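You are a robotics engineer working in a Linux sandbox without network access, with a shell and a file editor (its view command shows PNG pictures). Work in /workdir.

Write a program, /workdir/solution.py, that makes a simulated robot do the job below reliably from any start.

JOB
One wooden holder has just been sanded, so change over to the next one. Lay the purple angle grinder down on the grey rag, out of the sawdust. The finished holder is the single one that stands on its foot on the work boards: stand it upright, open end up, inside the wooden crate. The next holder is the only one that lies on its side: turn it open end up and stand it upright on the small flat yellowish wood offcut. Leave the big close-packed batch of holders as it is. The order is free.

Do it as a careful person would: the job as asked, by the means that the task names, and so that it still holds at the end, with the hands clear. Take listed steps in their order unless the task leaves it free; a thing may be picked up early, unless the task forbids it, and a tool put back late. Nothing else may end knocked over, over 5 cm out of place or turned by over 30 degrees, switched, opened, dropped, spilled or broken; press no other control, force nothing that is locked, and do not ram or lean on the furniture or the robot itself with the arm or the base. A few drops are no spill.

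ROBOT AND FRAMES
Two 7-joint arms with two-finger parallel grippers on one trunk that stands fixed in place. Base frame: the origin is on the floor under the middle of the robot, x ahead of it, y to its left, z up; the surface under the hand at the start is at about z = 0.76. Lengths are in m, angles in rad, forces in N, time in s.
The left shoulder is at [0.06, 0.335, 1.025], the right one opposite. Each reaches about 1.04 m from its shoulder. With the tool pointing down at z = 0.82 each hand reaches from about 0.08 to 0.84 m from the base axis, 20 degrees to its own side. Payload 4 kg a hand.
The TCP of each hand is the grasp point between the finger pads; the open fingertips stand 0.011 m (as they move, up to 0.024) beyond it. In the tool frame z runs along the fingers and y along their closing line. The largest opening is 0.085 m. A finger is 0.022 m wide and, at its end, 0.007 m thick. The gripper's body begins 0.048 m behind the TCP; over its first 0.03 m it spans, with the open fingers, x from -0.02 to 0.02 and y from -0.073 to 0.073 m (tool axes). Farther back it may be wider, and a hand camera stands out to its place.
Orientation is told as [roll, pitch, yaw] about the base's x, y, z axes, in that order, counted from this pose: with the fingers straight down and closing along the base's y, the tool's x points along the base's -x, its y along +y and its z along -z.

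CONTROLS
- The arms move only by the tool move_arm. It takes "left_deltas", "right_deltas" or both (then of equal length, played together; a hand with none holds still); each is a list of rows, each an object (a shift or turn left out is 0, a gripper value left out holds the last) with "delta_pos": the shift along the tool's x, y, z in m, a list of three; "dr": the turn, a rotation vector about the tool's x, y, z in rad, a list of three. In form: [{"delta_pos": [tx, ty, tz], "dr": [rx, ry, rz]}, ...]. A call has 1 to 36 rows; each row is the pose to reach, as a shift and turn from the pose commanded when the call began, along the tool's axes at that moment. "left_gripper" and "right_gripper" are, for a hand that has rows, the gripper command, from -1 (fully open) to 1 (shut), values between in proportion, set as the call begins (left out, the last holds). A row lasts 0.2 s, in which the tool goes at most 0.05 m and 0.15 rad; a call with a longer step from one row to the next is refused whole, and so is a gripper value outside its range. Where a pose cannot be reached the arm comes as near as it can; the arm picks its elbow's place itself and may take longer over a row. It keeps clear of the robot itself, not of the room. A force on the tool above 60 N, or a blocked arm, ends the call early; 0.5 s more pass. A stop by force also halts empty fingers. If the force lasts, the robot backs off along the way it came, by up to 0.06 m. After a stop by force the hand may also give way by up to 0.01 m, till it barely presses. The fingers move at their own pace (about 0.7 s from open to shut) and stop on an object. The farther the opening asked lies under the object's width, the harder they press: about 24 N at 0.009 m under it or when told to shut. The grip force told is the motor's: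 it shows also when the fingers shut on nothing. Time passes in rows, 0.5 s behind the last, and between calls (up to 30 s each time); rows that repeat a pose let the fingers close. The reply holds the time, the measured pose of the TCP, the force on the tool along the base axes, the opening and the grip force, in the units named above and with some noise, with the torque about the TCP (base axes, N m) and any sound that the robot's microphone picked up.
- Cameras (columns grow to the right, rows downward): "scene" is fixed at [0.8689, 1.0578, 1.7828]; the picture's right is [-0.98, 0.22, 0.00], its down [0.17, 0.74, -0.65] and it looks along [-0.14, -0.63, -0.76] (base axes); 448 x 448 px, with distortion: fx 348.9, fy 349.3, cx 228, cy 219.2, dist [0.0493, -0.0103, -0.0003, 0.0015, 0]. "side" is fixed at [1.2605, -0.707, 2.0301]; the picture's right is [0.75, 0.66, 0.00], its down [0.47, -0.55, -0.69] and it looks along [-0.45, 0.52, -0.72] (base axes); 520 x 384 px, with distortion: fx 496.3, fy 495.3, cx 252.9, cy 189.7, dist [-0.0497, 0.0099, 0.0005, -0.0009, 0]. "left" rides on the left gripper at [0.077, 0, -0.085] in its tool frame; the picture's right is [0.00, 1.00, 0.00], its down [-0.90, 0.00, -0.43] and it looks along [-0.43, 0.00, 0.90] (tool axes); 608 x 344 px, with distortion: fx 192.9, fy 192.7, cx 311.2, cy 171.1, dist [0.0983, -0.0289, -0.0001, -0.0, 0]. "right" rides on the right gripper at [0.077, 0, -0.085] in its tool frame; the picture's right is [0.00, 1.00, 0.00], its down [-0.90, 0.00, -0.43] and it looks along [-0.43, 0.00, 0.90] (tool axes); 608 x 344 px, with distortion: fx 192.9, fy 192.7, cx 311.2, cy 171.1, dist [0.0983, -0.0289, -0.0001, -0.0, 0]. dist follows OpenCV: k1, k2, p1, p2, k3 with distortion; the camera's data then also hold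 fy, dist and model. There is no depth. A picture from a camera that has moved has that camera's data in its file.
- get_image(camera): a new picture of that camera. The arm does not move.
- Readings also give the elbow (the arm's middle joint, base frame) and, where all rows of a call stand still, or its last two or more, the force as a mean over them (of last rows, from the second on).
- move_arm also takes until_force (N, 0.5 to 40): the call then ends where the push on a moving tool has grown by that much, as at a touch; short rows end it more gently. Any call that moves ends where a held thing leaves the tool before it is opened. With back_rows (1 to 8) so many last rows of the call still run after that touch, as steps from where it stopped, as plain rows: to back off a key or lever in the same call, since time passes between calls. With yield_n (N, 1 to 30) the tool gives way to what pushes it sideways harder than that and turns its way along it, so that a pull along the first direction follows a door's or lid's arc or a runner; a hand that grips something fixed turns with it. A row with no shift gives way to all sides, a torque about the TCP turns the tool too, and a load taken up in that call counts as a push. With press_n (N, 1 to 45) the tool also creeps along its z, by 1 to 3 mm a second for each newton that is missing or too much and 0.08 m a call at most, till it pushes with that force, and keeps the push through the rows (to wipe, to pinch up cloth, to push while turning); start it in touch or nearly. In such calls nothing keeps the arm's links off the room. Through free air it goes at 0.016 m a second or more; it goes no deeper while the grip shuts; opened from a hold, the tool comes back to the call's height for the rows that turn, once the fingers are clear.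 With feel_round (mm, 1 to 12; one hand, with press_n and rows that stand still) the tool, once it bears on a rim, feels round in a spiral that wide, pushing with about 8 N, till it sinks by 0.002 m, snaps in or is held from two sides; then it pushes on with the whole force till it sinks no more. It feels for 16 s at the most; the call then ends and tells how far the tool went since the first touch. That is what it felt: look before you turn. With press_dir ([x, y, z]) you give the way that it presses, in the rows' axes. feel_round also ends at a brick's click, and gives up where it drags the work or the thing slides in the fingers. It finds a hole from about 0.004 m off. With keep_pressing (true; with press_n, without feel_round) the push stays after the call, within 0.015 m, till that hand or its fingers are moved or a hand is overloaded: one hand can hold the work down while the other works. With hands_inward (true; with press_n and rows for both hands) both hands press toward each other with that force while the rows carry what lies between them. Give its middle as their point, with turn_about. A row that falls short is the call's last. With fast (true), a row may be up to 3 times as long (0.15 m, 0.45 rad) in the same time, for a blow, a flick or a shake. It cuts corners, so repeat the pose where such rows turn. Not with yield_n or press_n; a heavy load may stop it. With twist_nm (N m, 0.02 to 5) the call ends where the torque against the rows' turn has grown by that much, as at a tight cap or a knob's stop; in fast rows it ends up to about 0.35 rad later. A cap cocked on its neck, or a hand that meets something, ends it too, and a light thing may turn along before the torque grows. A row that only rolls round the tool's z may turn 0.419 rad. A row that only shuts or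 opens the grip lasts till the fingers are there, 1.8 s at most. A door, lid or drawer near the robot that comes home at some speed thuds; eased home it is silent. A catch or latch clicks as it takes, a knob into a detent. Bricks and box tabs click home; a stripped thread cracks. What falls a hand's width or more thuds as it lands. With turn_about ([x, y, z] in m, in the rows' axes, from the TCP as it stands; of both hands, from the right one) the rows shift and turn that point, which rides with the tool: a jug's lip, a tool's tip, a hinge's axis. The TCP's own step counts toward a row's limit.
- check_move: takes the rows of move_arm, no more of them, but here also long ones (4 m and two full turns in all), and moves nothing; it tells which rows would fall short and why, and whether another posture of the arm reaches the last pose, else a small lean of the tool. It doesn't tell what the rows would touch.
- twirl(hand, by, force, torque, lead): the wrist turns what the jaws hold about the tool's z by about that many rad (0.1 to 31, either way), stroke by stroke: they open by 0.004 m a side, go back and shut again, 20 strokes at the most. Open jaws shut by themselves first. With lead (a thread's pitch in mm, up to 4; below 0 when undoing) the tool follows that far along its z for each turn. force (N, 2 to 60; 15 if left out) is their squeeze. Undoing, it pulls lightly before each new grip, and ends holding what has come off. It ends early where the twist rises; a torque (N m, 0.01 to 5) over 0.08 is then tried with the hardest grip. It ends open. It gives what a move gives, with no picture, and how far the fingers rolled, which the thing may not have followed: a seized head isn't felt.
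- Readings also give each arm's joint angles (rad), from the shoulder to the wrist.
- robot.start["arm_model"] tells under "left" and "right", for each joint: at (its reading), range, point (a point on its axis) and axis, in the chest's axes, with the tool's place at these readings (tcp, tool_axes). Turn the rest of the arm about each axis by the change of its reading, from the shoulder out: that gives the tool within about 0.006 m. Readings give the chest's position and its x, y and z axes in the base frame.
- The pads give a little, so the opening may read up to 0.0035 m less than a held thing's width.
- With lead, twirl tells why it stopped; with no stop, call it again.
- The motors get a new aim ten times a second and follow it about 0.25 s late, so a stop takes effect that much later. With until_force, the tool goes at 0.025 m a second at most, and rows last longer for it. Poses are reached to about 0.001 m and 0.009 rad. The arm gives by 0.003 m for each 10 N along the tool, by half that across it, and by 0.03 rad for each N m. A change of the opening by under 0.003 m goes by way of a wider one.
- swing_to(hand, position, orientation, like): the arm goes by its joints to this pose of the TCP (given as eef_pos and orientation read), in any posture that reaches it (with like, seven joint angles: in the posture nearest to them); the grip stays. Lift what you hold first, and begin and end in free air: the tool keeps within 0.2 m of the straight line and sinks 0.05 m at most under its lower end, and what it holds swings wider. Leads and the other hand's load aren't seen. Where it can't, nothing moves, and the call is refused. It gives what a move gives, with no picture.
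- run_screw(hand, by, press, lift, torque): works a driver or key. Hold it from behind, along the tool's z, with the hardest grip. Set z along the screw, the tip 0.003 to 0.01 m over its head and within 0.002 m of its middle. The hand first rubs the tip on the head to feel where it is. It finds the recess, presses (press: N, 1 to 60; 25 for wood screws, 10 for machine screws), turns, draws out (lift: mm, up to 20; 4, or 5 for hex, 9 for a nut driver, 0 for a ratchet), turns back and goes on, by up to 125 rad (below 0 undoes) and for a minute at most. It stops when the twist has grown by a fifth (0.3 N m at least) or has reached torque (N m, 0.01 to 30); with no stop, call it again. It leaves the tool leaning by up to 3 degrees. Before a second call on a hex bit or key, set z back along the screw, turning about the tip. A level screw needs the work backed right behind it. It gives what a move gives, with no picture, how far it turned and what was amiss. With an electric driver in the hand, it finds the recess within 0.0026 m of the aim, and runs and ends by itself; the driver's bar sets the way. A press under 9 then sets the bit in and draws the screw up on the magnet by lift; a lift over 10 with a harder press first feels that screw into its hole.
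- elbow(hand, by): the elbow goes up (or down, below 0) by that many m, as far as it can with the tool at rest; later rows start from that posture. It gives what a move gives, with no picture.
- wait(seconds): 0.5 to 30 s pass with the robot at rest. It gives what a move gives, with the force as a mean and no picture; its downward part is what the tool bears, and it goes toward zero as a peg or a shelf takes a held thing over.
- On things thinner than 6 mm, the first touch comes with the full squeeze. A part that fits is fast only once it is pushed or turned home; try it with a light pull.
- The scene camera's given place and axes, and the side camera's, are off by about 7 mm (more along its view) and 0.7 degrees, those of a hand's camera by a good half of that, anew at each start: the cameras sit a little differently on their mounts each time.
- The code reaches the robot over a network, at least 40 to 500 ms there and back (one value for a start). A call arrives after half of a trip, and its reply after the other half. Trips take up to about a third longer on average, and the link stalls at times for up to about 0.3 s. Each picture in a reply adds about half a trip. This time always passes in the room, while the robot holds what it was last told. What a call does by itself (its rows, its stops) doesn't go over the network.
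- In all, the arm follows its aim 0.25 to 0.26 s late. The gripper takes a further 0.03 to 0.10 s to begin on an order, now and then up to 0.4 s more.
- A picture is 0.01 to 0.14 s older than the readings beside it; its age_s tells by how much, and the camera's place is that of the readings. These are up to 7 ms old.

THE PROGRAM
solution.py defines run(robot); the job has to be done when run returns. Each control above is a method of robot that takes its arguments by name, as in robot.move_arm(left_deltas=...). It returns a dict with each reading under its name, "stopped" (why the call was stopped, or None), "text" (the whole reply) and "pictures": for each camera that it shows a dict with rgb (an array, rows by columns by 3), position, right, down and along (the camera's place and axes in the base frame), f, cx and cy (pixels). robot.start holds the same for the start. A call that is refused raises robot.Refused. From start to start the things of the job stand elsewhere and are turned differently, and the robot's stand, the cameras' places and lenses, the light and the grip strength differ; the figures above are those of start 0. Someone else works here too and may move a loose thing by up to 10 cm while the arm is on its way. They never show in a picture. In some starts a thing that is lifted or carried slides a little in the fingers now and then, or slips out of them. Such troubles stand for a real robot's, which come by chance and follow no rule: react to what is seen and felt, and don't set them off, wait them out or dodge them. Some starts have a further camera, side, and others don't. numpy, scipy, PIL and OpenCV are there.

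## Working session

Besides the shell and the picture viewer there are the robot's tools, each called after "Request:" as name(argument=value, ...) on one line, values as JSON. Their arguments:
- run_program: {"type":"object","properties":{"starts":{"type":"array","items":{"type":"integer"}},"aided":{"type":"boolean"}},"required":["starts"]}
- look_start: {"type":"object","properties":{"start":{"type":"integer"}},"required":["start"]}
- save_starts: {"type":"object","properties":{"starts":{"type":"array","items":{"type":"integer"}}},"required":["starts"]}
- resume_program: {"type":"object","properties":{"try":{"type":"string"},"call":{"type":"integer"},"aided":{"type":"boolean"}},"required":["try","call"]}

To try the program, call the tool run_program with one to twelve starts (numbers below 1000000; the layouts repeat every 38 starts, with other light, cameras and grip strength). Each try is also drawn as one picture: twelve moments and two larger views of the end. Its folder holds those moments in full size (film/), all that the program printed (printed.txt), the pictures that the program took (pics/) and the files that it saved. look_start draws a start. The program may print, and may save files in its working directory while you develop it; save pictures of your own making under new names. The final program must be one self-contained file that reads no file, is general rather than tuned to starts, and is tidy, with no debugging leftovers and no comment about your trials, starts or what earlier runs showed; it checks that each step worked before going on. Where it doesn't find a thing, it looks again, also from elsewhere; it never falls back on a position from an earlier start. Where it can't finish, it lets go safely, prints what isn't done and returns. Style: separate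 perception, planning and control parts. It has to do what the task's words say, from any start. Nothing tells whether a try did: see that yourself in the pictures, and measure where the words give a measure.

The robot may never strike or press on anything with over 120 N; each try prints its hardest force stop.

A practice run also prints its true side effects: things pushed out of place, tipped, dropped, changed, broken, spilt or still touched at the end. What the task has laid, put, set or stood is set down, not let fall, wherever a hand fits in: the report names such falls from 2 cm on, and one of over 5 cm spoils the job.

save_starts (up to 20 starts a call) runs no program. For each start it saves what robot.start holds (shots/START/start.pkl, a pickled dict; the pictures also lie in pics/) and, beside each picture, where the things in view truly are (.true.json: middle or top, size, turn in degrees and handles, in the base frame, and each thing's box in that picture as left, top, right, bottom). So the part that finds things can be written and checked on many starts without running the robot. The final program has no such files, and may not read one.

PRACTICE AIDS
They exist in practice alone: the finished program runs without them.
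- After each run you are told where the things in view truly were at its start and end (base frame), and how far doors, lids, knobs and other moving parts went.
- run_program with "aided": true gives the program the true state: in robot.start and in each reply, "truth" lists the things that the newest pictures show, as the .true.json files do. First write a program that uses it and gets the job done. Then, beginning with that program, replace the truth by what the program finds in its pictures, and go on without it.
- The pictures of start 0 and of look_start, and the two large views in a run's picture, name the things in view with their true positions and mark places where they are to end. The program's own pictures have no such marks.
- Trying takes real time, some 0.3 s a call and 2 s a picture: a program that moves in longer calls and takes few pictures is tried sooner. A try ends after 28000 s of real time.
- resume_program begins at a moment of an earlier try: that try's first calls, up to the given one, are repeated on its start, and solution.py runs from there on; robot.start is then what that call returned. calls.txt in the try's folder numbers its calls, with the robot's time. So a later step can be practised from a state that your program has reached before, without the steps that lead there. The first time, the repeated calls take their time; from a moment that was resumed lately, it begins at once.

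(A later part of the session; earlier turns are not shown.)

Request:
run_program(starts=[97,99,101,92,93,94,95,78,80,81,100,114], aided=true)

```text
start 97: the program ran to its end; ended at 597 s after 348 calls; force stops 0; side effects: none; picture: runs/026_start97/film.png
truly, at the start (base frame, m): angle grinder middle [0.764, -0.038, 0.816], turned -4.0 degrees; grey rag middle [0.6, 0.189, 0.795]; rough wooden holder middle [1.052, 0.161, 0.841], turned -113.0 degrees; crate top [0.98, 0.548, 0.794], turned -6.0 degrees; rough wooden holder middle [0.635, 0.82, 0.814], turned -160.0 degrees; wood offcut middle [0.369, 0.655, 0.793], turned -134.0 degrees
truly, at the end (base frame, m): angle grinder middle [0.598, 0.183, 0.816], turned 45.0 degrees; grey rag middle [0.597, 0.189, 0.79]; rough wooden holder middle [0.957, 0.527, 0.853], turned -78.0 degrees; crate top [0.98, 0.548, 0.794], turned -6.0 degrees; rough wooden holder middle [0.37, 0.652, 0.863], turned -149.0 degrees; wood offcut middle [0.369, 0.655, 0.793], turned -134.0 degrees; sanded wooden holder middle [0.453, -0.454, 0.819], turned 91.0 degrees; sanded wooden holder middle [0.381, -0.44, 0.819], turned -89.0 degrees; sanded wooden holder middle [0.456, -0.535, 0.819], turned 0.0 degrees; sanded wooden holder middle [0.529, -0.461, 0.819], turned -180.0 degrees; sanded wooden holder middle [0.453, -0.374, 0.819], turned 179.0 degrees; sanded wooden holder middle [0.384, -0.526, 0.819], turned 0.0 degrees; sanded wooden holder middle [0.533, -0.537, 0.819], turned -90.0 degrees; sanded wooden holder middle [0.461, -0.613, 0.819], turned -91.0 degrees; sanded wooden holder middle [0.605, -0.452, 0.819], turned -90.0 degrees; sanded wooden holder middle [0.388, -0.607, 0.819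], turned -90.0 degrees
truly, parts that move: sanding pad turns from 0 (shut) to 360 (open) degrees: -0 at the start, -202.6 to 0.3 on the way, -202.3 at the end; grinder switch slides from 0 (shut) to 12 (open) mm: -0 at the start, -0 to -0 on the way, -0 at the end; speed dial turns from 0 (shut) to 180 (open) degrees: 90 at the start, 90 to 90 on the way, 90 at the end; spindle lock button slides from 0 (shut) to 4 (open) mm: -0 at the start, -0 to -0 on the way, -0 at the end
45 Trouble with standing the finished holder in the crate: the finished holder is no longer where it was.
177    STOP 177 move_arm stopped in row 5 (left hand): the held thing left the tool; the commanded pose is now the measured one
177 Trouble with standing the next holder on the offcut: the arm was stopped: stopped in row 5 (left hand): the held thing left the tool; the commanded pose is now the measured one.

start 99: the program ran to its end; ended at 813 s after 488 calls; force stops 0; side effects: none; picture: runs/026_start99/film.png
truly, at the start (base frame, m): angle grinder middle [0.764, -0.088, 0.816], turned -4.0 degrees; grey rag middle [0.6, 0.139, 0.795]; rough wooden holder middle [1.031, 0.145, 0.841], turned -131.0 degrees; crate top [0.951, 0.629, 0.794], turned 77.0 degrees; rough wooden holder middle [0.635, 0.77, 0.814], turned -160.0 degrees; wood offcut middle [0.443, 0.593, 0.793], turned 4.0 degrees; sanded wooden holder middle [0.381, -0.49, 0.819], turned -89.0 degrees; sanded wooden holder middle [0.453, -0.424, 0.819], turned 179.0 degrees; sanded wooden holder middle [0.453, -0.504, 0.819], turned 91.0 degrees; sanded wooden holder middle [0.384, -0.576, 0.819], turned 0.0 degrees; sanded wooden holder middle [0.529, -0.511, 0.819], turned -180.0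 degrees; sanded wooden holder middle [0.456, -0.585, 0.819], turned 0.0 degrees; sanded wooden holder middle [0.533, -0.587, 0.819], turned -90.0 degrees; sanded wooden holder middle [0.388, -0.657, 0.819], turned -90.0 degrees; sanded wooden holder middle [0.605, -0.502, 0.819], turned -90.0 degrees; sanded wooden holder middle [0.461, -0.663, 0.819], turned -91.0 degrees
truly, at the end (base frame, m): angle grinder middle [0.596, 0.141, 0.816], turned 45.0 degrees; grey rag middle [0.599, 0.138, 0.789]; rough wooden holder middle [0.954, 0.585, 0.853], turned -72.0 degrees; crate top [0.946, 0.63, 0.794], turned 77.0 degrees; rough wooden holder middle [0.443, 0.592, 0.863], turned -175.0 degrees; wood offcut middle [0.443, 0.593, 0.793], turned 4.0 degrees; sanded wooden holder middle [0.453, -0.424, 0.819], turned 179.0 degrees; sanded wooden holder middle [0.453, -0.504, 0.819], turned 91.0 degrees; sanded wooden holder middle [0.381, -0.49, 0.819], turned -89.0 degrees; sanded wooden holder middle [0.529, -0.511, 0.819], turned -180.0 degrees; sanded wooden holder middle [0.456, -0.585, 0.819], turned 0.0 degrees; sanded wooden holder middle [0.384, -0.576, 0.819], turned 0.0 degrees; sanded wooden holder middle [0.533, -0.587, 0.819], turned -90.0 degrees; sanded wooden holder middle [0.605, -0.502, 0.819], turned -90.0 degrees; sanded wooden holder middle [0.611, -0.583, 0.819], turned 0.0 degrees; sanded wooden holder middle [0.461, -0.663, 0.819], turned -91.0 degrees
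truly, parts that move: sanding pad turns from 0 (shut) to 360 (open) degrees: -0 at the start, -14.6 to 1.2 on the way, -14.4 at the end; grinder switch slides from 0 (shut) to 12 (open) mm: -0 at the start, -0 to -0 on the way, -0 at the end; speed dial turns from 0 (shut) to 180 (open) degrees: 90 at the start, 90 to 90 on the way, 90 at the end; spindle lock button slides from 0 (shut) to 4 (open) mm: -0 at the start, -0 to -0 on the way, -0 at the end
81 Trouble with standing the finished holder in the crate: the finished holder is no longer where it was.
139 Trouble with standing the finished holder in the crate: the holder cannot be put there as it is held.
267 Trouble with standing the next holder on the offcut: the holder has slid to the ends of the fingers.

start 101: the program ran to its end; ended at 490 s after 308 calls; force stops 0; side effects: none; picture: runs/026_start101/film.png
truly, at the start (base frame, m): angle grinder middle [0.764, -0.037, 0.816], turned -4.0 degrees; grey rag middle [0.6, 0.189, 0.795]; rough wooden holder middle [1.06, 0.198, 0.841], turned 68.0 degrees; crate top [0.905, 0.527, 0.794], turned 0.0 degrees; rough wooden holder middle [0.635, 0.82, 0.814], turned -160.0 degrees; wood offcut middle [0.492, 0.569, 0.793], turned 8.0 degrees; speed dial middle [0.689, -0.068, 0.807], turned to 90.0 degrees (shut 0.0, open 180.0)
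truly, at the end (base frame, m): angle grinder middle [0.62, 0.193, 0.817], turned 64.0 degrees; grey rag middle [0.6, 0.189, 0.79]; rough wooden holder middle [0.902, 0.524, 0.853], turned 103.0 degrees; crate top [0.905, 0.527, 0.794], turned 0.0 degrees; rough wooden holder middle [0.491, 0.565, 0.863], turned -173.0 degrees; wood offcut middle [0.492, 0.569, 0.793], turned 8.0 degrees; sanded wooden holder middle [0.453, -0.454, 0.819], turned 91.0 degrees; sanded wooden holder middle [0.381, -0.44, 0.819], turned -89.0 degrees; sanded wooden holder middle [0.456, -0.535, 0.819], turned 0.0 degrees; sanded wooden holder middle [0.529, -0.461, 0.819], turned -180.0 degrees; sanded wooden holder middle [0.453, -0.374, 0.819], turned 179.0 degrees; sanded wooden holder middle [0.384, -0.526, 0.819], turned 0.0 degrees; sanded wooden holder middle [0.533, -0.537, 0.819], turned -90.0 degrees; sanded wooden holder middle [0.461, -0.613, 0.819], turned -91.0 degrees; sanded wooden holder middle [0.605, -0.452, 0.819], turned -90.0 degrees; sanded wooden holder middle [0.388, -0.607, 0.819], turned -90.0 degrees
truly, parts that move: speed dial turns from 0 (shut) to 180 (open) degrees: 90 at the start, 90 to 90 on the way, 90 at the end; sanding pad turns from 0 (shut) to 360 (open) degrees: -0 at the start, -173.5 to -0 on the way, -173.2 at the end; grinder switch slides from 0 (shut) to 12 (open) mm: -0 at the start, -0 to -0 on the way, -0 at the end; spindle lock button slides from 0 (shut) to 4 (open) mm: -0 at the start, -0 to -0 on the way, -0 at the end

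start 92: the program ran to its end; ended at 711 s after 393 calls; force stops 0; side effects: none; picture: runs/026_start92/film.png
truly, at the start (base frame, m): angle grinder middle [0.764, -0.038, 0.816], turned -4.0 degrees; grey rag middle [0.6, 0.189, 0.795]; rough wooden holder middle [1.015, 0.184, 0.841], turned 18.0 degrees; crate top [0.995, 0.624, 0.794], turned 87.0 degrees; rough wooden holder middle [0.635, 0.82, 0.814], turned -160.0 degrees; wood offcut middle [0.494, 0.479, 0.793], turned 90.0 degrees; sanded wooden holder middle [0.529, -0.461, 0.819], turned -180.0 degrees; sanded wooden holder middle [0.453, -0.454, 0.819], turned 91.0 degrees; sanded wooden holder middle [0.533, -0.537, 0.819], turned -90.0 degrees; sanded wooden holder middle [0.456, -0.535, 0.819], turned 0.0 degrees; sanded wooden holder middle [0.605, -0.452, 0.819], turned -90.0 degrees; sanded wooden holder middle [0.611, -0.533, 0.819], turned 0.0 degrees; sanded wooden holder middle [0.453, -0.374, 0.819], turned 179.0 degrees; sanded wooden holder middle [0.381, -0.44, 0.819], turned -89.0 degrees; sanded wooden holder middle [0.384, -0.526, 0.819], turned 0.0 degrees; sanded wooden holder middle [0.461, -0.613, 0.819], turned -91.0 degrees
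truly, at the end (base frame, m): angle grinder middle [0.597, 0.18, 0.816], turned 43.0 degrees; grey rag middle [0.598, 0.189, 0.79]; rough wooden holder middle [1.011, 0.567, 0.853], turned 107.0 degrees; crate top [0.992, 0.628, 0.794], turned 91.0 degrees; rough wooden holder middle [0.495, 0.479, 0.863], turned 172.0 degrees; wood offcut middle [0.494, 0.479, 0.793], turned 90.0 degrees; sanded wooden holder middle [0.453, -0.454, 0.819], turned 91.0 degrees; sanded wooden holder middle [0.381, -0.44, 0.819], turned -89.0 degrees; sanded wooden holder middle [0.456, -0.535, 0.819], turned 0.0 degrees; sanded wooden holder middle [0.529, -0.461, 0.819], turned -180.0 degrees; sanded wooden holder middle [0.453, -0.374, 0.819], turned 179.0 degrees; sanded wooden holder middle [0.384, -0.526, 0.819], turned 0.0 degrees; sanded wooden holder middle [0.533, -0.537, 0.819], turned -90.0 degrees; sanded wooden holder middle [0.461, -0.613, 0.819], turned -91.0 degrees; sanded wooden holder middle [0.605, -0.452, 0.819], turned -90.0 degrees; sanded wooden holder middle [0.388, -0.607, 0.819], turned -90.0 degrees
truly, parts that move: sanding pad turns from 0 (shut) to 360 (open) degrees: -0 at the start, -161.3 to 0.2 on the way, -161.3 at the end; grinder switch slides from 0 (shut) to 12 (open) mm: -0 at the start, -0 to -0 on the way, -0 at the end; speed dial turns from 0 (shut) to 180 (open) degrees: 90 at the start, 90 to 90 on the way, 90 at the end; spindle lock button slides from 0 (shut) to 4 (open) mm: -0 at the start, -0 to -0 on the way, -0 at the end
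70 Trouble with standing the finished holder in the crate: the finished holder is no longer where it was.
217    STOP 217 move_arm stopped in row 4 (left hand): the held thing left the tool; the commanded pose is now the measured one
217 Trouble with standing the next holder on the offcut: the arm was stopped: stopped in row 4 (left hand): the held thing left the tool; the commanded pose is now the measured one.

start 93: the program ran to its end; ended at 532 s after 322 calls; force stops 0; side effects: none; picture: runs/026_start93/film.png
truly, at the start (base frame, m): angle grinder middle [0.764, -0.037, 0.816], turned -4.0 degrees; grey rag middle [0.6, 0.189, 0.795]; rough wooden holder middle [1.011, 0.115, 0.841], turned -107.0 degrees; crate top [0.983, 0.581, 0.794], turned -105.0 degrees; rough wooden holder middle [0.635, 0.82, 0.814], turned -160.0 degrees; wood offcut middle [0.414, 0.643, 0.793], turned -54.0 degrees; sanded wooden holder middle [0.381, -0.44, 0.819], turned -89.0 degrees; sanded wooden holder middle [0.453, -0.454, 0.819], turned 91.0 degrees; sanded wooden holder middle [0.453, -0.374, 0.819], turned 179.0 degrees; sanded wooden holder middle [0.384, -0.526, 0.819], turned 0.0 degrees; sanded wooden holder middle [0.456, -0.535, 0.819], turned 0.0 degrees; sanded wooden holder middle [0.529, -0.461, 0.819], turned -180.0 degrees; sanded wooden holder middle [0.533, -0.537, 0.819], turned -90.0 degrees; sanded wooden holder middle [0.388, -0.607, 0.819], turned -90.0 degrees; sanded wooden holder middle [0.461, -0.613, 0.819], turned -91.0 degrees; sanded wooden holder middle [0.605, -0.452, 0.819], turned -90.0 degrees
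truly, at the end (base frame, m): angle grinder middle [0.6, 0.182, 0.816], turned 42.0 degrees; grey rag middle [0.599, 0.189, 0.79]; rough wooden holder middle [0.984, 0.603, 0.853], turned -34.0 degrees; crate top [0.98, 0.582, 0.794], turned -104.0 degrees; rough wooden holder middle [0.415, 0.641, 0.863], turned -153.0 degrees; wood offcut middle [0.414, 0.643, 0.793], turned -54.0 degrees; sanded wooden holder middle [0.453, -0.454, 0.819], turned 91.0 degrees; sanded wooden holder middle [0.381, -0.44, 0.819], turned -89.0 degrees; sanded wooden holder middle [0.456, -0.535, 0.819], turned 0.0 degrees; sanded wooden holder middle [0.529, -0.461, 0.819], turned -180.0 degrees; sanded wooden holder middle [0.453, -0.374, 0.819], turned 179.0 degrees; sanded wooden holder middle [0.384, -0.526, 0.819], turned 0.0 degrees; sanded wooden holder middle [0.533, -0.537, 0.819], turned -90.0 degrees; sanded wooden holder middle [0.461, -0.613, 0.819], turned -91.0 degrees; sanded wooden holder middle [0.605, -0.452, 0.819], turned -90.0 degrees; sanded wooden holder middle [0.388, -0.607, 0.819], turned -90.0 degrees
truly, parts that move: sanding pad turns from 0 (shut) to 360 (open) degrees: -0 at the start, -159.5 to 0.1 on the way, -159.1 at the end; grinder switch slides from 0 (shut) to 12 (open) mm: -0 at the start, -0 to -0 on the way, -0 at the end; speed dial turns from 0 (shut) to 180 (open) degrees: 90 at the start, 90 to 90 on the way, 90 at the end; spindle lock button slides from 0 (shut) to 4 (open) mm: -0 at the start, -0 to -0 on the way, -0 at the end

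start 94: the program ran to its end; ended at 669 s after 405 calls; force stops 0; side effects: none; picture: runs/026_start94/film.png
truly, at the start (base frame, m): angle grinder middle [0.764, -0.038, 0.816], turned -4.0 degrees; grey rag middle [0.6, 0.189, 0.795]; rough wooden holder middle [0.991, 0.132, 0.841], turned -90.0 degrees; crate top [1.004, 0.487, 0.794], turned -81.0 degrees; rough wooden holder middle [0.635, 0.82, 0.814], turned -160.0 degrees; wood offcut middle [0.415, 0.517, 0.793], turned 168.0 degrees; sanded wooden holder middle [0.529, -0.461, 0.819], turned -180.0 degrees; sanded wooden holder middle [0.533, -0.537, 0.819], turned -90.0 degrees; sanded wooden holder middle [0.453, -0.454, 0.819], turned 91.0 degrees; sanded wooden holder middle [0.456, -0.535, 0.819], turned 0.0 degrees; sanded wooden holder middle [0.605, -0.452, 0.819], turned -90.0 degrees; sanded wooden holder middle [0.611, -0.533, 0.819], turned 0.0 degrees; sanded wooden holder middle [0.453, -0.374, 0.819], turned 179.0 degrees; sanded wooden holder middle [0.384, -0.526, 0.819], turned 0.0 degrees; sanded wooden holder middle [0.381, -0.44, 0.819], turned -89.0 degrees; sanded wooden holder middle [0.461, -0.613, 0.819], turned -91.0 degrees
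truly, at the end (base frame, m): angle grinder middle [0.598, 0.186, 0.816], turned 45.0 degrees; grey rag middle [0.599, 0.189, 0.79]; rough wooden holder middle [1.019, 0.509, 0.853], turned -44.0 degrees; crate top [1.003, 0.487, 0.794], turned -81.0 degrees; rough wooden holder middle [0.416, 0.517, 0.863], turned -178.0 degrees; wood offcut middle [0.415, 0.517, 0.793], turned 168.0 degrees; sanded wooden holder middle [0.453, -0.454, 0.819], turned 91.0 degrees; sanded wooden holder middle [0.381, -0.44, 0.819], turned -89.0 degrees; sanded wooden holder middle [0.456, -0.535, 0.819], turned 0.0 degrees; sanded wooden holder middle [0.529, -0.461, 0.819], turned -180.0 degrees; sanded wooden holder middle [0.453, -0.374, 0.819], turned 179.0 degrees; sanded wooden holder middle [0.384, -0.526, 0.819], turned 0.0 degrees; sanded wooden holder middle [0.533, -0.537, 0.819], turned -90.0 degrees; sanded wooden holder middle [0.461, -0.613, 0.819], turned -91.0 degrees; sanded wooden holder middle [0.605, -0.452, 0.819], turned -90.0 degrees; sanded wooden holder middle [0.388, -0.607, 0.819], turned -90.0 degrees
truly, parts that move: sanding pad turns from 0 (shut) to 360 (open) degrees: -0 at the start, -117.5 to 0.3 on the way, -117.5 at the end; grinder switch slides from 0 (shut) to 12 (open) mm: -0 at the start, -0 to -0 on the way, -0 at the end; speed dial turns from 0 (shut) to 180 (open) degrees: 90 at the start, 90 to 90 on the way, 90 at the end; spindle lock button slides from 0 (shut) to 4 (open) mm: -0 at the start, -0 to -0 on the way, -0 at the end
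72 Trouble with standing the finished holder in the crate: the finished holder is no longer where it was.

start 95: the program ran to its end; ended at 514 s after 345 calls; force stops 0; side effects: none; picture: runs/026_start95/film.png
truly, at the start (base frame, m): angle grinder middle [0.764, -0.038, 0.816], turned -4.0 degrees; grey rag middle [0.6, 0.189, 0.795]; rough wooden holder middle [0.984, 0.149, 0.841], turned 29.0 degrees; crate top [0.954, 0.496, 0.794], turned 50.0 degrees; rough wooden holder middle [0.635, 0.82, 0.814], turned -160.0 degrees; wood offcut middle [0.588, 0.669, 0.793], turned -30.0 degrees; speed dial middle [0.689, -0.068, 0.807], turned to 90.0 degrees (shut 0.0, open 180.0); sanded wooden holder middle [0.453, -0.374, 0.819], turned 179.0 degrees
truly, at the end (base frame, m): angle grinder middle [0.6, 0.185, 0.816], turned 43.0 degrees; grey rag middle [0.597, 0.19, 0.79]; rough wooden holder middle [0.927, 0.465, 0.853], turned 98.0 degrees; crate top [0.954, 0.496, 0.794], turned 50.0 degrees; rough wooden holder middle [0.591, 0.666, 0.863], turned 59.0 degrees; wood offcut middle [0.588, 0.669, 0.793], turned -30.0 degrees; sanded wooden holder middle [0.453, -0.454, 0.819], turned 91.0 degrees; sanded wooden holder middle [0.381, -0.44, 0.819], turned -89.0 degrees; sanded wooden holder middle [0.456, -0.535, 0.819], turned 0.0 degrees; sanded wooden holder middle [0.529, -0.461, 0.819], turned -180.0 degrees; sanded wooden holder middle [0.453, -0.374, 0.819], turned 179.0 degrees; sanded wooden holder middle [0.384, -0.526, 0.819], turned 0.0 degrees; sanded wooden holder middle [0.533, -0.537, 0.819], turned -90.0 degrees; sanded wooden holder middle [0.461, -0.613, 0.819], turned -91.0 degrees; sanded wooden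 holder middle [0.605, -0.452, 0.819], turned -90.0 degrees; sanded wooden holder middle [0.388, -0.607, 0.819], turned -90.0 degrees
truly, parts that move: speed dial turns from 0 (shut) to 180 (open) degrees: 90 at the start, 90 to 90 on the way, 90 at the end; sanding pad turns from 0 (shut) to 360 (open) degrees: -0 at the start, -145.3 to 0.1 on the way, -145.3 at the end; grinder switch slides from 0 (shut) to 12 (open) mm: -0 at the start, -0 to -0 on the way, -0 at the end; spindle lock button slides from 0 (shut) to 4 (open) mm: -0 at the start, -0 to -0 on the way, -0 at the end
171    STOP 171 move_arm stopped in row 8 (left hand): the held thing left the tool; the commanded pose is now the measured one
171    SOUND 171 heard thud
171 Trouble with standing the next holder on the offcut: the arm was stopped: stopped in row 8 (left hand): the held thing left the tool; the commanded pose is now the measured one.

start 78: the program ran to its end; ended at 576 s after 342 calls; force stops 0; side effects: none; picture: runs/026_start78/film.png
truly, at the start (base frame, m): angle grinder middle [0.764, -0.038, 0.816], turned -4.0 degrees; grey rag middle [0.6, 0.189, 0.795]; rough wooden holder middle [0.764, 0.227, 0.841], turned -122.0 degrees; crate top [0.97, 0.626, 0.794], turned -115.0 degrees; rough wooden holder middle [0.635, 0.82, 0.814], turned -160.0 degrees; wood offcut middle [0.403, 0.776, 0.793], turned -135.0 degrees; speed dial middle [0.689, -0.068, 0.807], turned to 90.0 degrees (shut 0.0, open 180.0)
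truly, at the end (base frame, m): angle grinder middle [0.602, 0.181, 0.816], turned 47.0 degrees; grey rag middle [0.598, 0.188, 0.79]; rough wooden holder middle [0.974, 0.599, 0.853], turned -71.0 degrees; crate top [0.966, 0.626, 0.794], turned -117.0 degrees; rough wooden holder middle [0.405, 0.775, 0.863], turned -148.0 degrees; wood offcut middle [0.403, 0.776, 0.793], turned -135.0 degrees; sanded wooden holder middle [0.453, -0.454, 0.819], turned 91.0 degrees; sanded wooden holder middle [0.381, -0.44, 0.819], turned -89.0 degrees; sanded wooden holder middle [0.456, -0.535, 0.819], turned 0.0 degrees; sanded wooden holder middle [0.529, -0.461, 0.819], turned -180.0 degrees; sanded wooden holder middle [0.453, -0.374, 0.819], turned 179.0 degrees; sanded wooden holder middle [0.384, -0.526, 0.819], turned 0.0 degrees; sanded wooden holder middle [0.533, -0.537, 0.819], turned -90.0 degrees; sanded wooden holder middle [0.461, -0.613, 0.819], turned -91.0 degrees; sanded wooden holder middle [0.605, -0.452, 0.819], turned -90.0 degrees; sanded wooden holder middle [0.388, -0.607, 0.819], turned -90.0 degrees
truly, parts that move: speed dial turns from 0 (shut) to 180 (open) degrees: 90 at the start, 90 to 90 on the way, 90 at the end; sanding pad turns from 0 (shut) to 360 (open) degrees: -0 at the start, -225.9 to -0 on the way, -225.9 at the end; grinder switch slides from 0 (shut) to 12 (open) mm: -0 at the start, -0 to -0 on the way, -0 at the end; spindle lock button slides from 0 (shut) to 4 (open) mm: -0 at the start, -0 to -0 on the way, -0 at the end

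start 80: the program ran to its end; ended at 661 s after 347 calls; force stops 0; side effects: none; picture: runs/026_start80/film.png
truly, at the start (base frame, m): angle grinder middle [0.814, 0.012, 0.816], turned -4.0 degrees; grey rag middle [0.65, 0.239, 0.795]; rough wooden holder middle [0.859, 0.193, 0.841], turned -52.0 degrees; crate top [1.042, 0.579, 0.794], turned 105.0 degrees; rough wooden holder middle [0.685, 0.87, 0.814], turned -160.0 degrees; wood offcut middle [0.45, 0.657, 0.793], turned -62.0 degrees; sanded wooden holder middle [0.506, -0.485, 0.819], turned 0.0 degrees; sanded wooden holder middle [0.503, -0.404, 0.819], turned 91.0 degrees; sanded wooden holder middle [0.579, -0.411, 0.819], turned -180.0 degrees; sanded wooden holder middle [0.583, -0.487, 0.819], turned -90.0 degrees; sanded wooden holder middle [0.434, -0.476, 0.819], turned 0.0 degrees; sanded wooden holder middle [0.431, -0.39, 0.819], turned -89.0 degrees; sanded wooden holder middle [0.511, -0.563, 0.819], turned -91.0 degrees; sanded wooden holder middle [0.503, -0.324, 0.819], turned 179.0 degrees; sanded wooden holder middle [0.438, -0.557, 0.819], turned -90.0 degrees; sanded wooden holder middle [0.59, -0.57, 0.819], turned 180.0 degrees
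truly, at the end (base frame, m): angle grinder middle [0.648, 0.21, 0.817], turned 43.0 degrees; grey rag middle [0.648, 0.238, 0.79]; rough wooden holder middle [1.057, 0.581, 0.853], turned -78.0 degrees; crate top [1.04, 0.576, 0.794], turned 103.0 degrees; rough wooden holder middle [0.449, 0.658, 0.863], turned -161.0 degrees; wood offcut middle [0.45, 0.657, 0.793], turned -62.0 degrees; sanded wooden holder middle [0.434, -0.476, 0.819], turned 0.0 degrees; sanded wooden holder middle [0.506, -0.485, 0.819], turned 0.0 degrees; sanded wooden holder middle [0.431, -0.39, 0.819], turned -89.0 degrees; sanded wooden holder middle [0.503, -0.404, 0.819], turned 91.0 degrees; sanded wooden holder middle [0.438, -0.557, 0.819], turned -90.0 degrees; sanded wooden holder middle [0.511, -0.563, 0.819], turned -91.0 degrees; sanded wooden holder middle [0.583, -0.487, 0.819], turned -90.0 degrees; sanded wooden holder middle [0.579, -0.411, 0.819], turned -180.0 degrees; sanded wooden holder middle [0.503, -0.324, 0.819], turned 179.0 degrees; sanded wooden holder middle [0.435, -0.634, 0.819], turned 89.0 degrees
truly, parts that move: sanding pad turns from 0 (shut) to 360 (open) degrees: -0 at the start, -172.7 to -0 on the way, -172.6 at the end; grinder switch slides from 0 (shut) to 12 (open) mm: -0 at the start, -0 to -0 on the way, -0 at the end; speed dial turns from 0 (shut) to 180 (open) degrees: 90 at the start, 90 to 90 on the way, 90 at the end; spindle lock button slides from 0 (shut) to 4 (open) mm: -0 at the start, -0 to -0 on the way, -0 at the end

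start 81: the program ran to its end; ended at 1378 s after 730 calls; force stops 0; side effects: none; picture: runs/026_start81/film.png
truly, at the start (base frame, m): angle grinder middle [0.764, -0.038, 0.816], turned -4.0 degrees; grey rag middle [0.6, 0.189, 0.795]; rough wooden holder middle [0.897, 0.29, 0.841], turned -140.0 degrees; crate top [0.664, 0.545, 0.794], turned 176.0 degrees; rough wooden holder middle [0.635, 0.82, 0.814], turned -160.0 degrees; wood offcut middle [0.375, 0.643, 0.793], turned 64.0 degrees; sanded wooden holder middle [0.529, -0.461, 0.819], turned -180.0 degrees; sanded wooden holder middle [0.453, -0.454, 0.819], turned 91.0 degrees; sanded wooden holder middle [0.605, -0.452, 0.819], turned -90.0 degrees; sanded wooden holder middle [0.533, -0.537, 0.819], turned -90.0 degrees; sanded wooden holder middle [0.453, -0.374, 0.819], turned 179.0 degrees; sanded wooden holder middle [0.456, -0.535, 0.819], turned 0.0 degrees; sanded wooden holder middle [0.611, -0.533, 0.819], turned 0.0 degrees; sanded wooden holder middle [0.381, -0.44, 0.819], turned -89.0 degrees; sanded wooden holder middle [0.384, -0.526, 0.819], turned 0.0 degrees; sanded wooden holder middle [0.687, -0.456, 0.819], turned -90.0 degrees
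truly, at the end (base frame, m): angle grinder middle [0.6, 0.186, 0.816], turned 41.0 degrees; grey rag middle [0.598, 0.189, 0.79]; rough wooden holder middle [0.663, 0.545, 0.853], turned -142.0 degrees; crate top [0.664, 0.545, 0.794], turned 176.0 degrees; rough wooden holder middle [0.377, 0.641, 0.863], turned 64.0 degrees; wood offcut middle [0.375, 0.643, 0.793], turned 64.0 degrees; sanded wooden holder middle [0.453, -0.454, 0.819], turned 91.0 degrees; sanded wooden holder middle [0.381, -0.44, 0.819], turned -89.0 degrees; sanded wooden holder middle [0.456, -0.535, 0.819], turned 0.0 degrees; sanded wooden holder middle [0.529, -0.461, 0.819], turned -180.0 degrees; sanded wooden holder middle [0.453, -0.374, 0.819], turned 179.0 degrees; sanded wooden holder middle [0.384, -0.526, 0.819], turned 0.0 degrees; sanded wooden holder middle [0.533, -0.537, 0.819], turned -90.0 degrees; sanded wooden holder middle [0.461, -0.613, 0.819], turned -91.0 degrees; sanded wooden holder middle [0.605, -0.452, 0.819], turned -90.0 degrees; wooden crate middle [0.664, 0.545, 0.887], turned 176.0 degrees
truly, parts that move: sanding pad turns from 0 (shut) to 360 (open) degrees: -0 at the start, -160.3 to 0.1 on the way, -160.3 at the end; grinder switch slides from 0 (shut) to 12 (open) mm: -0 at the start, -0 to -0 on the way, -0 at the end; speed dial turns from 0 (shut) to 180 (open) degrees: 90 at the start, 90 to 90 on the way, 90 at the end; spindle lock button slides from 0 (shut) to 4 (open) mm: -0 at the start, -0 to -0 on the way, -0 at the end
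41 Trouble with standing the finished holder in the crate: the finished holder is no longer where it was.
75 Trouble with standing the finished holder in the crate: the holder has slid to the ends of the fingers.
113    STOP 113 move_arm stopped in row 5 (left hand): the held thing left the tool; the commanded pose is now the measured one
113 Trouble with standing the finished holder in the crate: the arm was stopped: stopped in row 5 (left hand): the held thing left the tool; the commanded pose is now the measured one.
158    STOP 158 move_arm stopped in row 10 (left hand): the held thing left the tool; the commanded pose is now the measured one
158    SOUND 158 heard thud
158 Trouble with standing the finished holder in the crate: the arm was stopped: stopped in row 10 (left hand): the held thing left the tool; the commanded pose is now the measured one.
233    STOP 233 move_arm stopped in row 8 (left hand): the held thing left the tool; the commanded pose is now the measured one
233 Trouble with standing the finished holder in the crate: the arm was stopped: stopped in row 8 (left hand): the held thing left the tool; the commanded pose is now the measured one.
268    STOP 268 move_arm stopped in row 20 (left hand): the held thing left the tool; the commanded pose is now the measured one
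268    SOUND 268 heard thud
268 Trouble with standing the finished holder in the crate: the arm was stopped: stopped in row 20 (left hand): the held thing left the tool; the commanded pose is now the measured one.
352    STOP 352 move_arm stopped in row 17 (left hand): the held thing left the tool; the commanded pose is now the measured one
352    SOUND 352 heard thud
352 Trouble with standing the finished holder in the crate: the arm was stopped: stopped in row 17 (left hand): the held thing left the tool; the commanded pose is now the measured one.
432    STOP 432 move_arm stopped in row 9 (left hand): the held thing left the tool; the commanded pose is now the measured one
432 Trouble with standing the finished holder in the crate: the arm was stopped: stopped in row 9 (left hand): the held thing left the tool; the commanded pose is now the measured one.
486    STOP 486 move_arm stopped in row 16 (left hand): the held thing left the tool; the commanded pose is now the measured one
486 Trouble with standing the finished holder in the crate: the arm was stopped: stopped in row 16 (left hand): the held thing left the tool; the commanded pose is now the measured one.

start 100: the program ran to its end; ended at 610 s after 330 calls; force stops 0; side effects: none; picture: runs/026_start100/film.png
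truly, at the start (base frame, m): angle grinder middle [0.764, -0.088, 0.816], turned -4.0 degrees; grey rag middle [0.6, 0.139, 0.795]; rough wooden holder middle [0.951, 0.223, 0.841], turned 41.0 degrees; crate top [0.972, 0.604, 0.794], turned -163.0 degrees; rough wooden holder middle [0.635, 0.77, 0.814], turned -160.0 degrees; wood offcut middle [0.572, 0.592, 0.793], turned 73.0 degrees; sanded wooden holder middle [0.381, -0.49, 0.819], turned -89.0 degrees; sanded wooden holder middle [0.453, -0.424, 0.819], turned 179.0 degrees; sanded wooden holder middle [0.453, -0.504, 0.819], turned 91.0 degrees; sanded wooden holder middle [0.384, -0.576, 0.819], turned 0.0 degrees; sanded wooden holder middle [0.529, -0.511, 0.819], turned -180.0 degrees; sanded wooden holder middle [0.456, -0.585, 0.819], turned 0.0 degrees; sanded wooden holder middle [0.533, -0.587, 0.819], turned -90.0 degrees; sanded wooden holder middle [0.605, -0.502, 0.819], turned -90.0 degrees; sanded wooden holder middle [0.388, -0.657, 0.819], turned -90.0 degrees; sanded wooden holder middle [0.461, -0.663, 0.819], turned -91.0 degrees
truly, at the end (base frame, m): angle grinder middle [0.598, 0.146, 0.816], turned 44.0 degrees; grey rag middle [0.599, 0.139, 0.789]; rough wooden holder middle [1.0, 0.571, 0.853], turned 67.0 degrees; crate top [0.973, 0.601, 0.794], turned -164.0 degrees; rough wooden holder middle [0.571, 0.59, 0.863], turned 171.0 degrees; wood offcut middle [0.572, 0.592, 0.793], turned 73.0 degrees; sanded wooden holder middle [0.453, -0.424, 0.819], turned 179.0 degrees; sanded wooden holder middle [0.453, -0.504, 0.819], turned 91.0 degrees; sanded wooden holder middle [0.381, -0.49, 0.819], turned -89.0 degrees; sanded wooden holder middle [0.529, -0.511, 0.819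], turned -180.0 degrees; sanded wooden holder middle [0.456, -0.585, 0.819], turned 0.0 degrees; sanded wooden holder middle [0.384, -0.576, 0.819], turned 0.0 degrees; sanded wooden holder middle [0.533, -0.587, 0.819], turned -90.0 degrees; sanded wooden holder middle [0.605, -0.502, 0.819], turned -90.0 degrees; sanded wooden holder middle [0.611, -0.583, 0.819], turned 0.0 degrees; sanded wooden holder middle [0.461, -0.663, 0.819], turned -91.0 degrees
truly, parts that move: sanding pad turns from 0 (shut) to 360 (open) degrees: -0 at the start, -160.1 to 0.5 on the way, -160.1 at the end; grinder switch slides from 0 (shut) to 12 (open) mm: -0 at the start, -0 to -0 on the way, -0 at the end; speed dial turns from 0 (shut) to 180 (open) degrees: 90 at the start, 90 to 90 on the way, 90 at the end; spindle lock button slides from 0 (shut) to 4 (open) mm: -0 at the start, -0 to -0 on the way, -0 at the end

start 114: the program ran to its end; ended at 2432 s after 1338 calls; force stops 0; side effects: none; picture: runs/026_start114/film.png
truly, at the start (base frame, m): angle grinder middle [0.764, -0.038, 0.816], turned -4.0 degrees; grey rag middle [0.6, 0.189, 0.795]; rough wooden holder middle [1.019, 0.22, 0.841], turned -29.0 degrees; crate top [0.883, 0.653, 0.794], turned 83.0 degrees; rough wooden holder middle [0.635, 0.82, 0.814], turned -160.0 degrees; wood offcut middle [0.509, 0.427, 0.793], turned -111.0 degrees; sanded wooden holder middle [0.381, -0.44, 0.819], turned -89.0 degrees; sanded wooden holder middle [0.453, -0.454, 0.819], turned 91.0 degrees; sanded wooden holder middle [0.453, -0.374, 0.819], turned 179.0 degrees; sanded wooden holder middle [0.384, -0.526, 0.819], turned 0.0 degrees; sanded wooden holder middle [0.456,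 -0.535, 0.819], turned 0.0 degrees; sanded wooden holder middle [0.529, -0.461, 0.819], turned -180.0 degrees; sanded wooden holder middle [0.388, -0.607, 0.819], turned -90.0 degrees; sanded wooden holder middle [0.533, -0.537, 0.819], turned -90.0 degrees; sanded wooden holder middle [0.461, -0.613, 0.819], turned -91.0 degrees; sanded wooden holder middle [0.605, -0.452, 0.819], turned -90.0 degrees
truly, at the end (base frame, m): angle grinder middle [0.602, 0.183, 0.816], turned 46.0 degrees; grey rag middle [0.598, 0.188, 0.79]; rough wooden holder middle [0.828, 0.75, 0.853], turned -165.0 degrees; crate top [0.88, 0.653, 0.794], turned 95.0 degrees; rough wooden holder middle [0.506, 0.425, 0.863], turned 159.0 degrees; wood offcut middle [0.509, 0.427, 0.793], turned -111.0 degrees; sanded wooden holder middle [0.453, -0.454, 0.819], turned 91.0 degrees; sanded wooden holder middle [0.381, -0.44, 0.819], turned -89.0 degrees; sanded wooden holder middle [0.456, -0.535, 0.819], turned 0.0 degrees; sanded wooden holder middle [0.529, -0.461, 0.819], turned -180.0 degrees; sanded wooden holder middle [0.453, -0.374, 0.819], turned 179.0 degrees; sanded wooden holder middle [0.384, -0.526, 0.819], turned 0.0 degrees; sanded wooden holder middle [0.533, -0.537, 0.819], turned -90.0 degrees; sanded wooden holder middle [0.461, -0.613, 0.819], turned -91.0 degrees; sanded wooden holder middle [0.605, -0.452, 0.819], turned -90.0 degrees; sanded wooden holder middle [0.388, -0.607, 0.819], turned -90.0 degrees
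truly, parts that move: sanding pad turns from 0 (shut) to 360 (open) degrees: -0 at the start, -174.9 to 0.1 on the way, -174.9 at the end; grinder switch slides from 0 (shut) to 12 (open) mm: -0 at the start, -0 to -0 on the way, -0 at the end; speed dial turns from 0 (shut) to 180 (open) degrees: 90 at the start, 90 to 90 on the way, 90 at the end; spindle lock button slides from 0 (shut) to 4 (open) mm: -0 at the start, -0 to -0 on the way, -0 at the end
 heard thud
157 Trouble with standing the finished holder in the crate: the arm was stopped: stopped in row 17 (left hand): the held thing left the tool; the commanded pose is now the measured one.
207    STOP 207 move_arm stopped in row 14 (left hand): the held thing left the tool; the commanded pose is now the measured one
207    SOUND 207 heard thud
207 Trouble with standing the finished holder in the crate: the arm was stopped: stopped in row 14 (left hand): the held thing left the tool; the commanded pose is now the measured one.
276 Trouble with standing the finished holder in the crate: no clear way.
321 Trouble with standing the finished holder in the crate: no clear way.
367 Trouble with standing the finished holder in the crate: no clear way.
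412 Trouble with standing the finished holder in the crate: no clear way.
457 Trouble with standing the finished holder in the crate: no clear way.
505 Trouble with standing the finished holder in the crate: no clear way.
550 Trouble with standing the finished holder in the crate: no clear way.
596 Trouble with standing the finished holder in the crate: no clear way.
639 Trouble with standing the finished holder in the crate: no clear way.
684 Trouble with standing the finished holder in the crate: no clear way.
787 Trouble with standing the next holder on the offcut: the next holder is no longer where it was.
1056    STOP 1056 move_arm stopped in row 13 (left hand): the held thing left the tool; the commanded pose is now the measured one
1056    SOUND 1056 heard thud
1056 Trouble with standing the finished holder in the crate: the arm was stopped: stopped in row 13 (left hand): the held thing left the tool; the commanded pose is now the measured one.
1100    STOP 1100 move_arm stopped in row 13 (left hand): the held thing left the tool; the commanded pose is now the measured one
1100    SOUND 1100 heard thud
1100 Trouble with standing the finished holder in the crate: the arm was stopped: stopped in row 13 (left hand): the held thing left the tool; the commanded pose is now the measured one.
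1143    STOP 1143 move_arm stopped in row 8 (left hand): the held thing left the tool; the commanded pose is now the measured one
1143 Trouble with standing the finished holder in the crate: the arm was stopped: stopped in row 8 (left hand): the held thing left the tool; the commanded pose is now the measured one.
1219 Trouble with standing the finished holder in the crate: the holder's seat in the fingers is not seen.
```

```bash
cd /workdir && cat dev/slips.py; awk '$1<=325' runs/026_start114/trace.txt | cut -c1-170 | tail -n +7
```

```text
import sys; sys.path.insert(0,'/workdir/dev')
from lib import *
for run in sys.argv[1:]:
    if not os.path.exists(f'/workdir/runs/{run}/log.pkl'): continue
    D=pickle.load(open(f'/workdir/runs/{run}/log.pkl','rb')); L=Log.__new__(Log); L.log=D['log']
    for i,(n,k,r) in enumerate(L.log,1):
        if isinstance(r,dict) and 'left the tool' in (r.get('stopped') or ''):
            t=L.tool(i); land=None
            for j in range(i,min(i+60,len(L.log))):
                if L.log[j][0]=='get_image':
                    T=[x for x in L.truth(j+1) if x['name'].startswith('rough') and gap(x['centre'],(0.635,0.82))>0.06 and gap(x['centre'],t.p)<0.5]
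                    if T: land=min(T,key=lambda x:gap(x['centre'],t.p)); break
            if land:
                d=np.array(land['centre'])-t.p; f=unit(t.z*(1,1,0))
                print(run,i,ld(t),'->',land['centre'],land['tilt'],f'fwd {d@f:.2f} side {d@np.cross(UP,f):.2f}')
            else: print(run,i,ld(t))
  31 see offcut 0.69 [0.508 0.427 0.784] err[-1, 0, -9] tilt 0/0
  31 see grinder 0.67 [ 0.754 -0.037  0.818] err[-10, 1, 2] tilt 10/97
  31 plan_holder (1.008,0.225,0.879 h-28 l60^) skew 0 -> [0.904 0.18  0.843] rest
  40 track 0.52 d[-1, 1, 0] err[-3, 1, 2] tilt 0/0
  41 feel_towards False left 1mm (0.961,0.250,0.909 h-29 l60^)
  42 track 0.50 d[0, 0, 0] err[-2, 0, 2] tilt 0/0
  43 feel_towards False left 1mm (1.008,0.225,0.879 h-29 l60^)
  44 grasp 0.069
  48 find 0.64 d[1, -1, -1] 0deg err[-2, 0, 1] tilt 0/0
  53 find 0.60 d[0, 0, -1] 0deg err[-1, 1, 0] tilt 0/0
  55 feel_towards True left 16mm (0.897,0.188,0.879 h-45 l60^)
  58 track 0.51 d[0, 1, 0] err[-2, 1, 2] tilt 0/0
  58 plan_holder (0.904,0.181,0.885 h-45 l40^) skew 0 -> [0.897 0.629 0.855] place
  62 track 0.45 d[0, -1, 0] err[-2, 1, 2] tilt 0/0
  63 feel_towards False left 1mm (0.877,0.208,0.931 h-45 l40^)
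  64 track 0.48 d[0, 0, 0] err[-2, 1, 2] tilt 0/0
  65 feel_towards False left 1mm (0.905,0.180,0.886 h-45 l40^)
  66 grasp 0.0692
  70 find 0.52 d[1, -1, 0] 0deg err[-1, 1, 2] tilt 0/0
  81 find 0.46 d[0, 0, 0] 0deg err[-2, 0, 1] tilt 0/0
  82 track 0.47 d[0, 1, 0] err[-4, 0, -10] tilt 0/None
  94 track 0.52 d[0, 1, 0] err[-3, -1, -10] tilt 0/None
 105 see finished 0.47 [0.949 0.596 0.828] err[-2, 0, 2] tilt 87/87
 105 plan_crate_pull [-0.021 -0.159  0.   ]
 114 track 0.35 d[2, 0, 0] err[-1, -2, -10] tilt 0/None
 115 feel_towards False left 1mm (0.861,0.512,0.977 h8 l30^)
 116 feel_towards True left 18mm (0.859,0.500,0.976 h8 l30^)
 139 see crate 0.51 [0.854 0.514 0.784] err[-4, -1, -10] tilt 0/None
 139 plan_holder (0.901,0.468,0.837 h-12 l33^) skew 0 -> [0.456 0.756 0.816] rest
 145 track 0.47 d[0, 0, 0] err[-2, 0, 2] tilt 87/87
 146 feel_towards False left 1mm (0.868,0.474,0.887 h-12 l33^)
 147 track 0.48 d[0, 0, 0] err[-2, 0, 2] tilt 87/87
 148 feel_towards False left 1mm (0.901,0.467,0.838 h-11 l33^)
 149 grasp 0.0626
 153 find 0.64 d[1, 0, -1] 0deg err[-2, 1, 1] tilt 87/87
 162 track 0.52 d[0, 0, 0] err[-4, -1, -10] tilt 0/None
 174 see finished 0.44 [0.511 0.756 0.816] err[-2, 0, 2] tilt 87/87
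 174 plan_holder (0.483,0.783,0.826 h-43 l47v) skew 0 -> [0.874 0.512 0.855] place
 186 track 0.54 d[0, 1, 0] err[-2, 1, 2] tilt 87/87
 187 feel_towards False left 2mm (0.451,0.814,0.865 h-43 l47v)
 188 track 0.44 d[-1, 0, 0] err[-3, 1, 2] tilt 87/87
 189 feel_towards False left 1mm (0.483,0.784,0.827 h-44 l47v)
 190 grasp 0.0692
 194 find 0.51 d[1, -1, 0] 0deg err[-2, 0, 2] tilt 87/87
 204 find 0.40 d[5, 0, 1] 0deg err[-1, 1, 1] tilt 0/3
 205 track 0.44 d[1, -1, 0] err[-3, -2, -10] tilt 0/None
 215 track 0.52 d[0, 0, 0] err[-4, -1, -10] tilt 0/None
 230 see finished 0.54 [0.777 0.431 0.828] err[-2, -1, 2] tilt 87/87
 230 plan_crate_pull [-0.12   0.009  0.   ]
 235 track 0.33 d[3, 0, 0] err[-1, -1, -10] tilt 0/None
 236 feel_towards False left 2mm (0.752,0.521,0.974 h-4 l15^)
 237 feel_towards True left 12mm (0.735,0.523,0.977 h-4 l15^)
 260 see crate 0.55 [0.732 0.524 0.784] err[-3, 0, -10] tilt 0/None
 260 plan_holder (0.655,0.441,0.828 h-139 l13v) skew 0 -> [0.456 0.756 0.816] rest
 268 track 0.49 d[1, -1, 0] err[-1, 0, 2] tilt 87/87
 269 feel_towards False left 0mm (0.666,0.449,0.886 h-140 l13v)
 270 track 0.48 d[0, -1, 0] err[-1, -1, 2] tilt 87/87
 271 feel_towards False left 1mm (0.656,0.439,0.827 h-139 l13v)
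 272 grasp 0.0659
 276 find 0.57 d[0, 0, 0] 0deg err[-1, -2, 2] tilt 87/87
 279 feel_towards True left 44mm (0.656,0.439,0.828 h-139 l13v)
 286 track 0.56 d[-1, 1, 0] err[-4, 0, -10] tilt 0/None
 305 see finished 0.52 [0.655 0.439 0.828] err[-2, -1, 2] tilt 87/87
 305 plan_holder (0.655,0.439,0.828 h-139 l13v) skew 0 -> [0.456 0.756 0.816] rest
 313 track 0.49 d[1, 0, 0] err[-1, -1, 2] tilt 87/87
 314 feel_towards False left 1mm (0.667,0.447,0.887 h-140 l13v)
 315 track 0.49 d[0, 0, 0] err[-1, -1, 2] tilt 87/87
 316 feel_towards False left 1mm (0.656,0.439,0.828 h-140 l13v)
 317 grasp 0.0652
 321 find 0.58 d[0, 0, 1] 0deg err[-1, -1, 2] tilt 87/87
 324 feel_towards True left 45mm (0.657,0.439,0.829 h-139 l13v)
```

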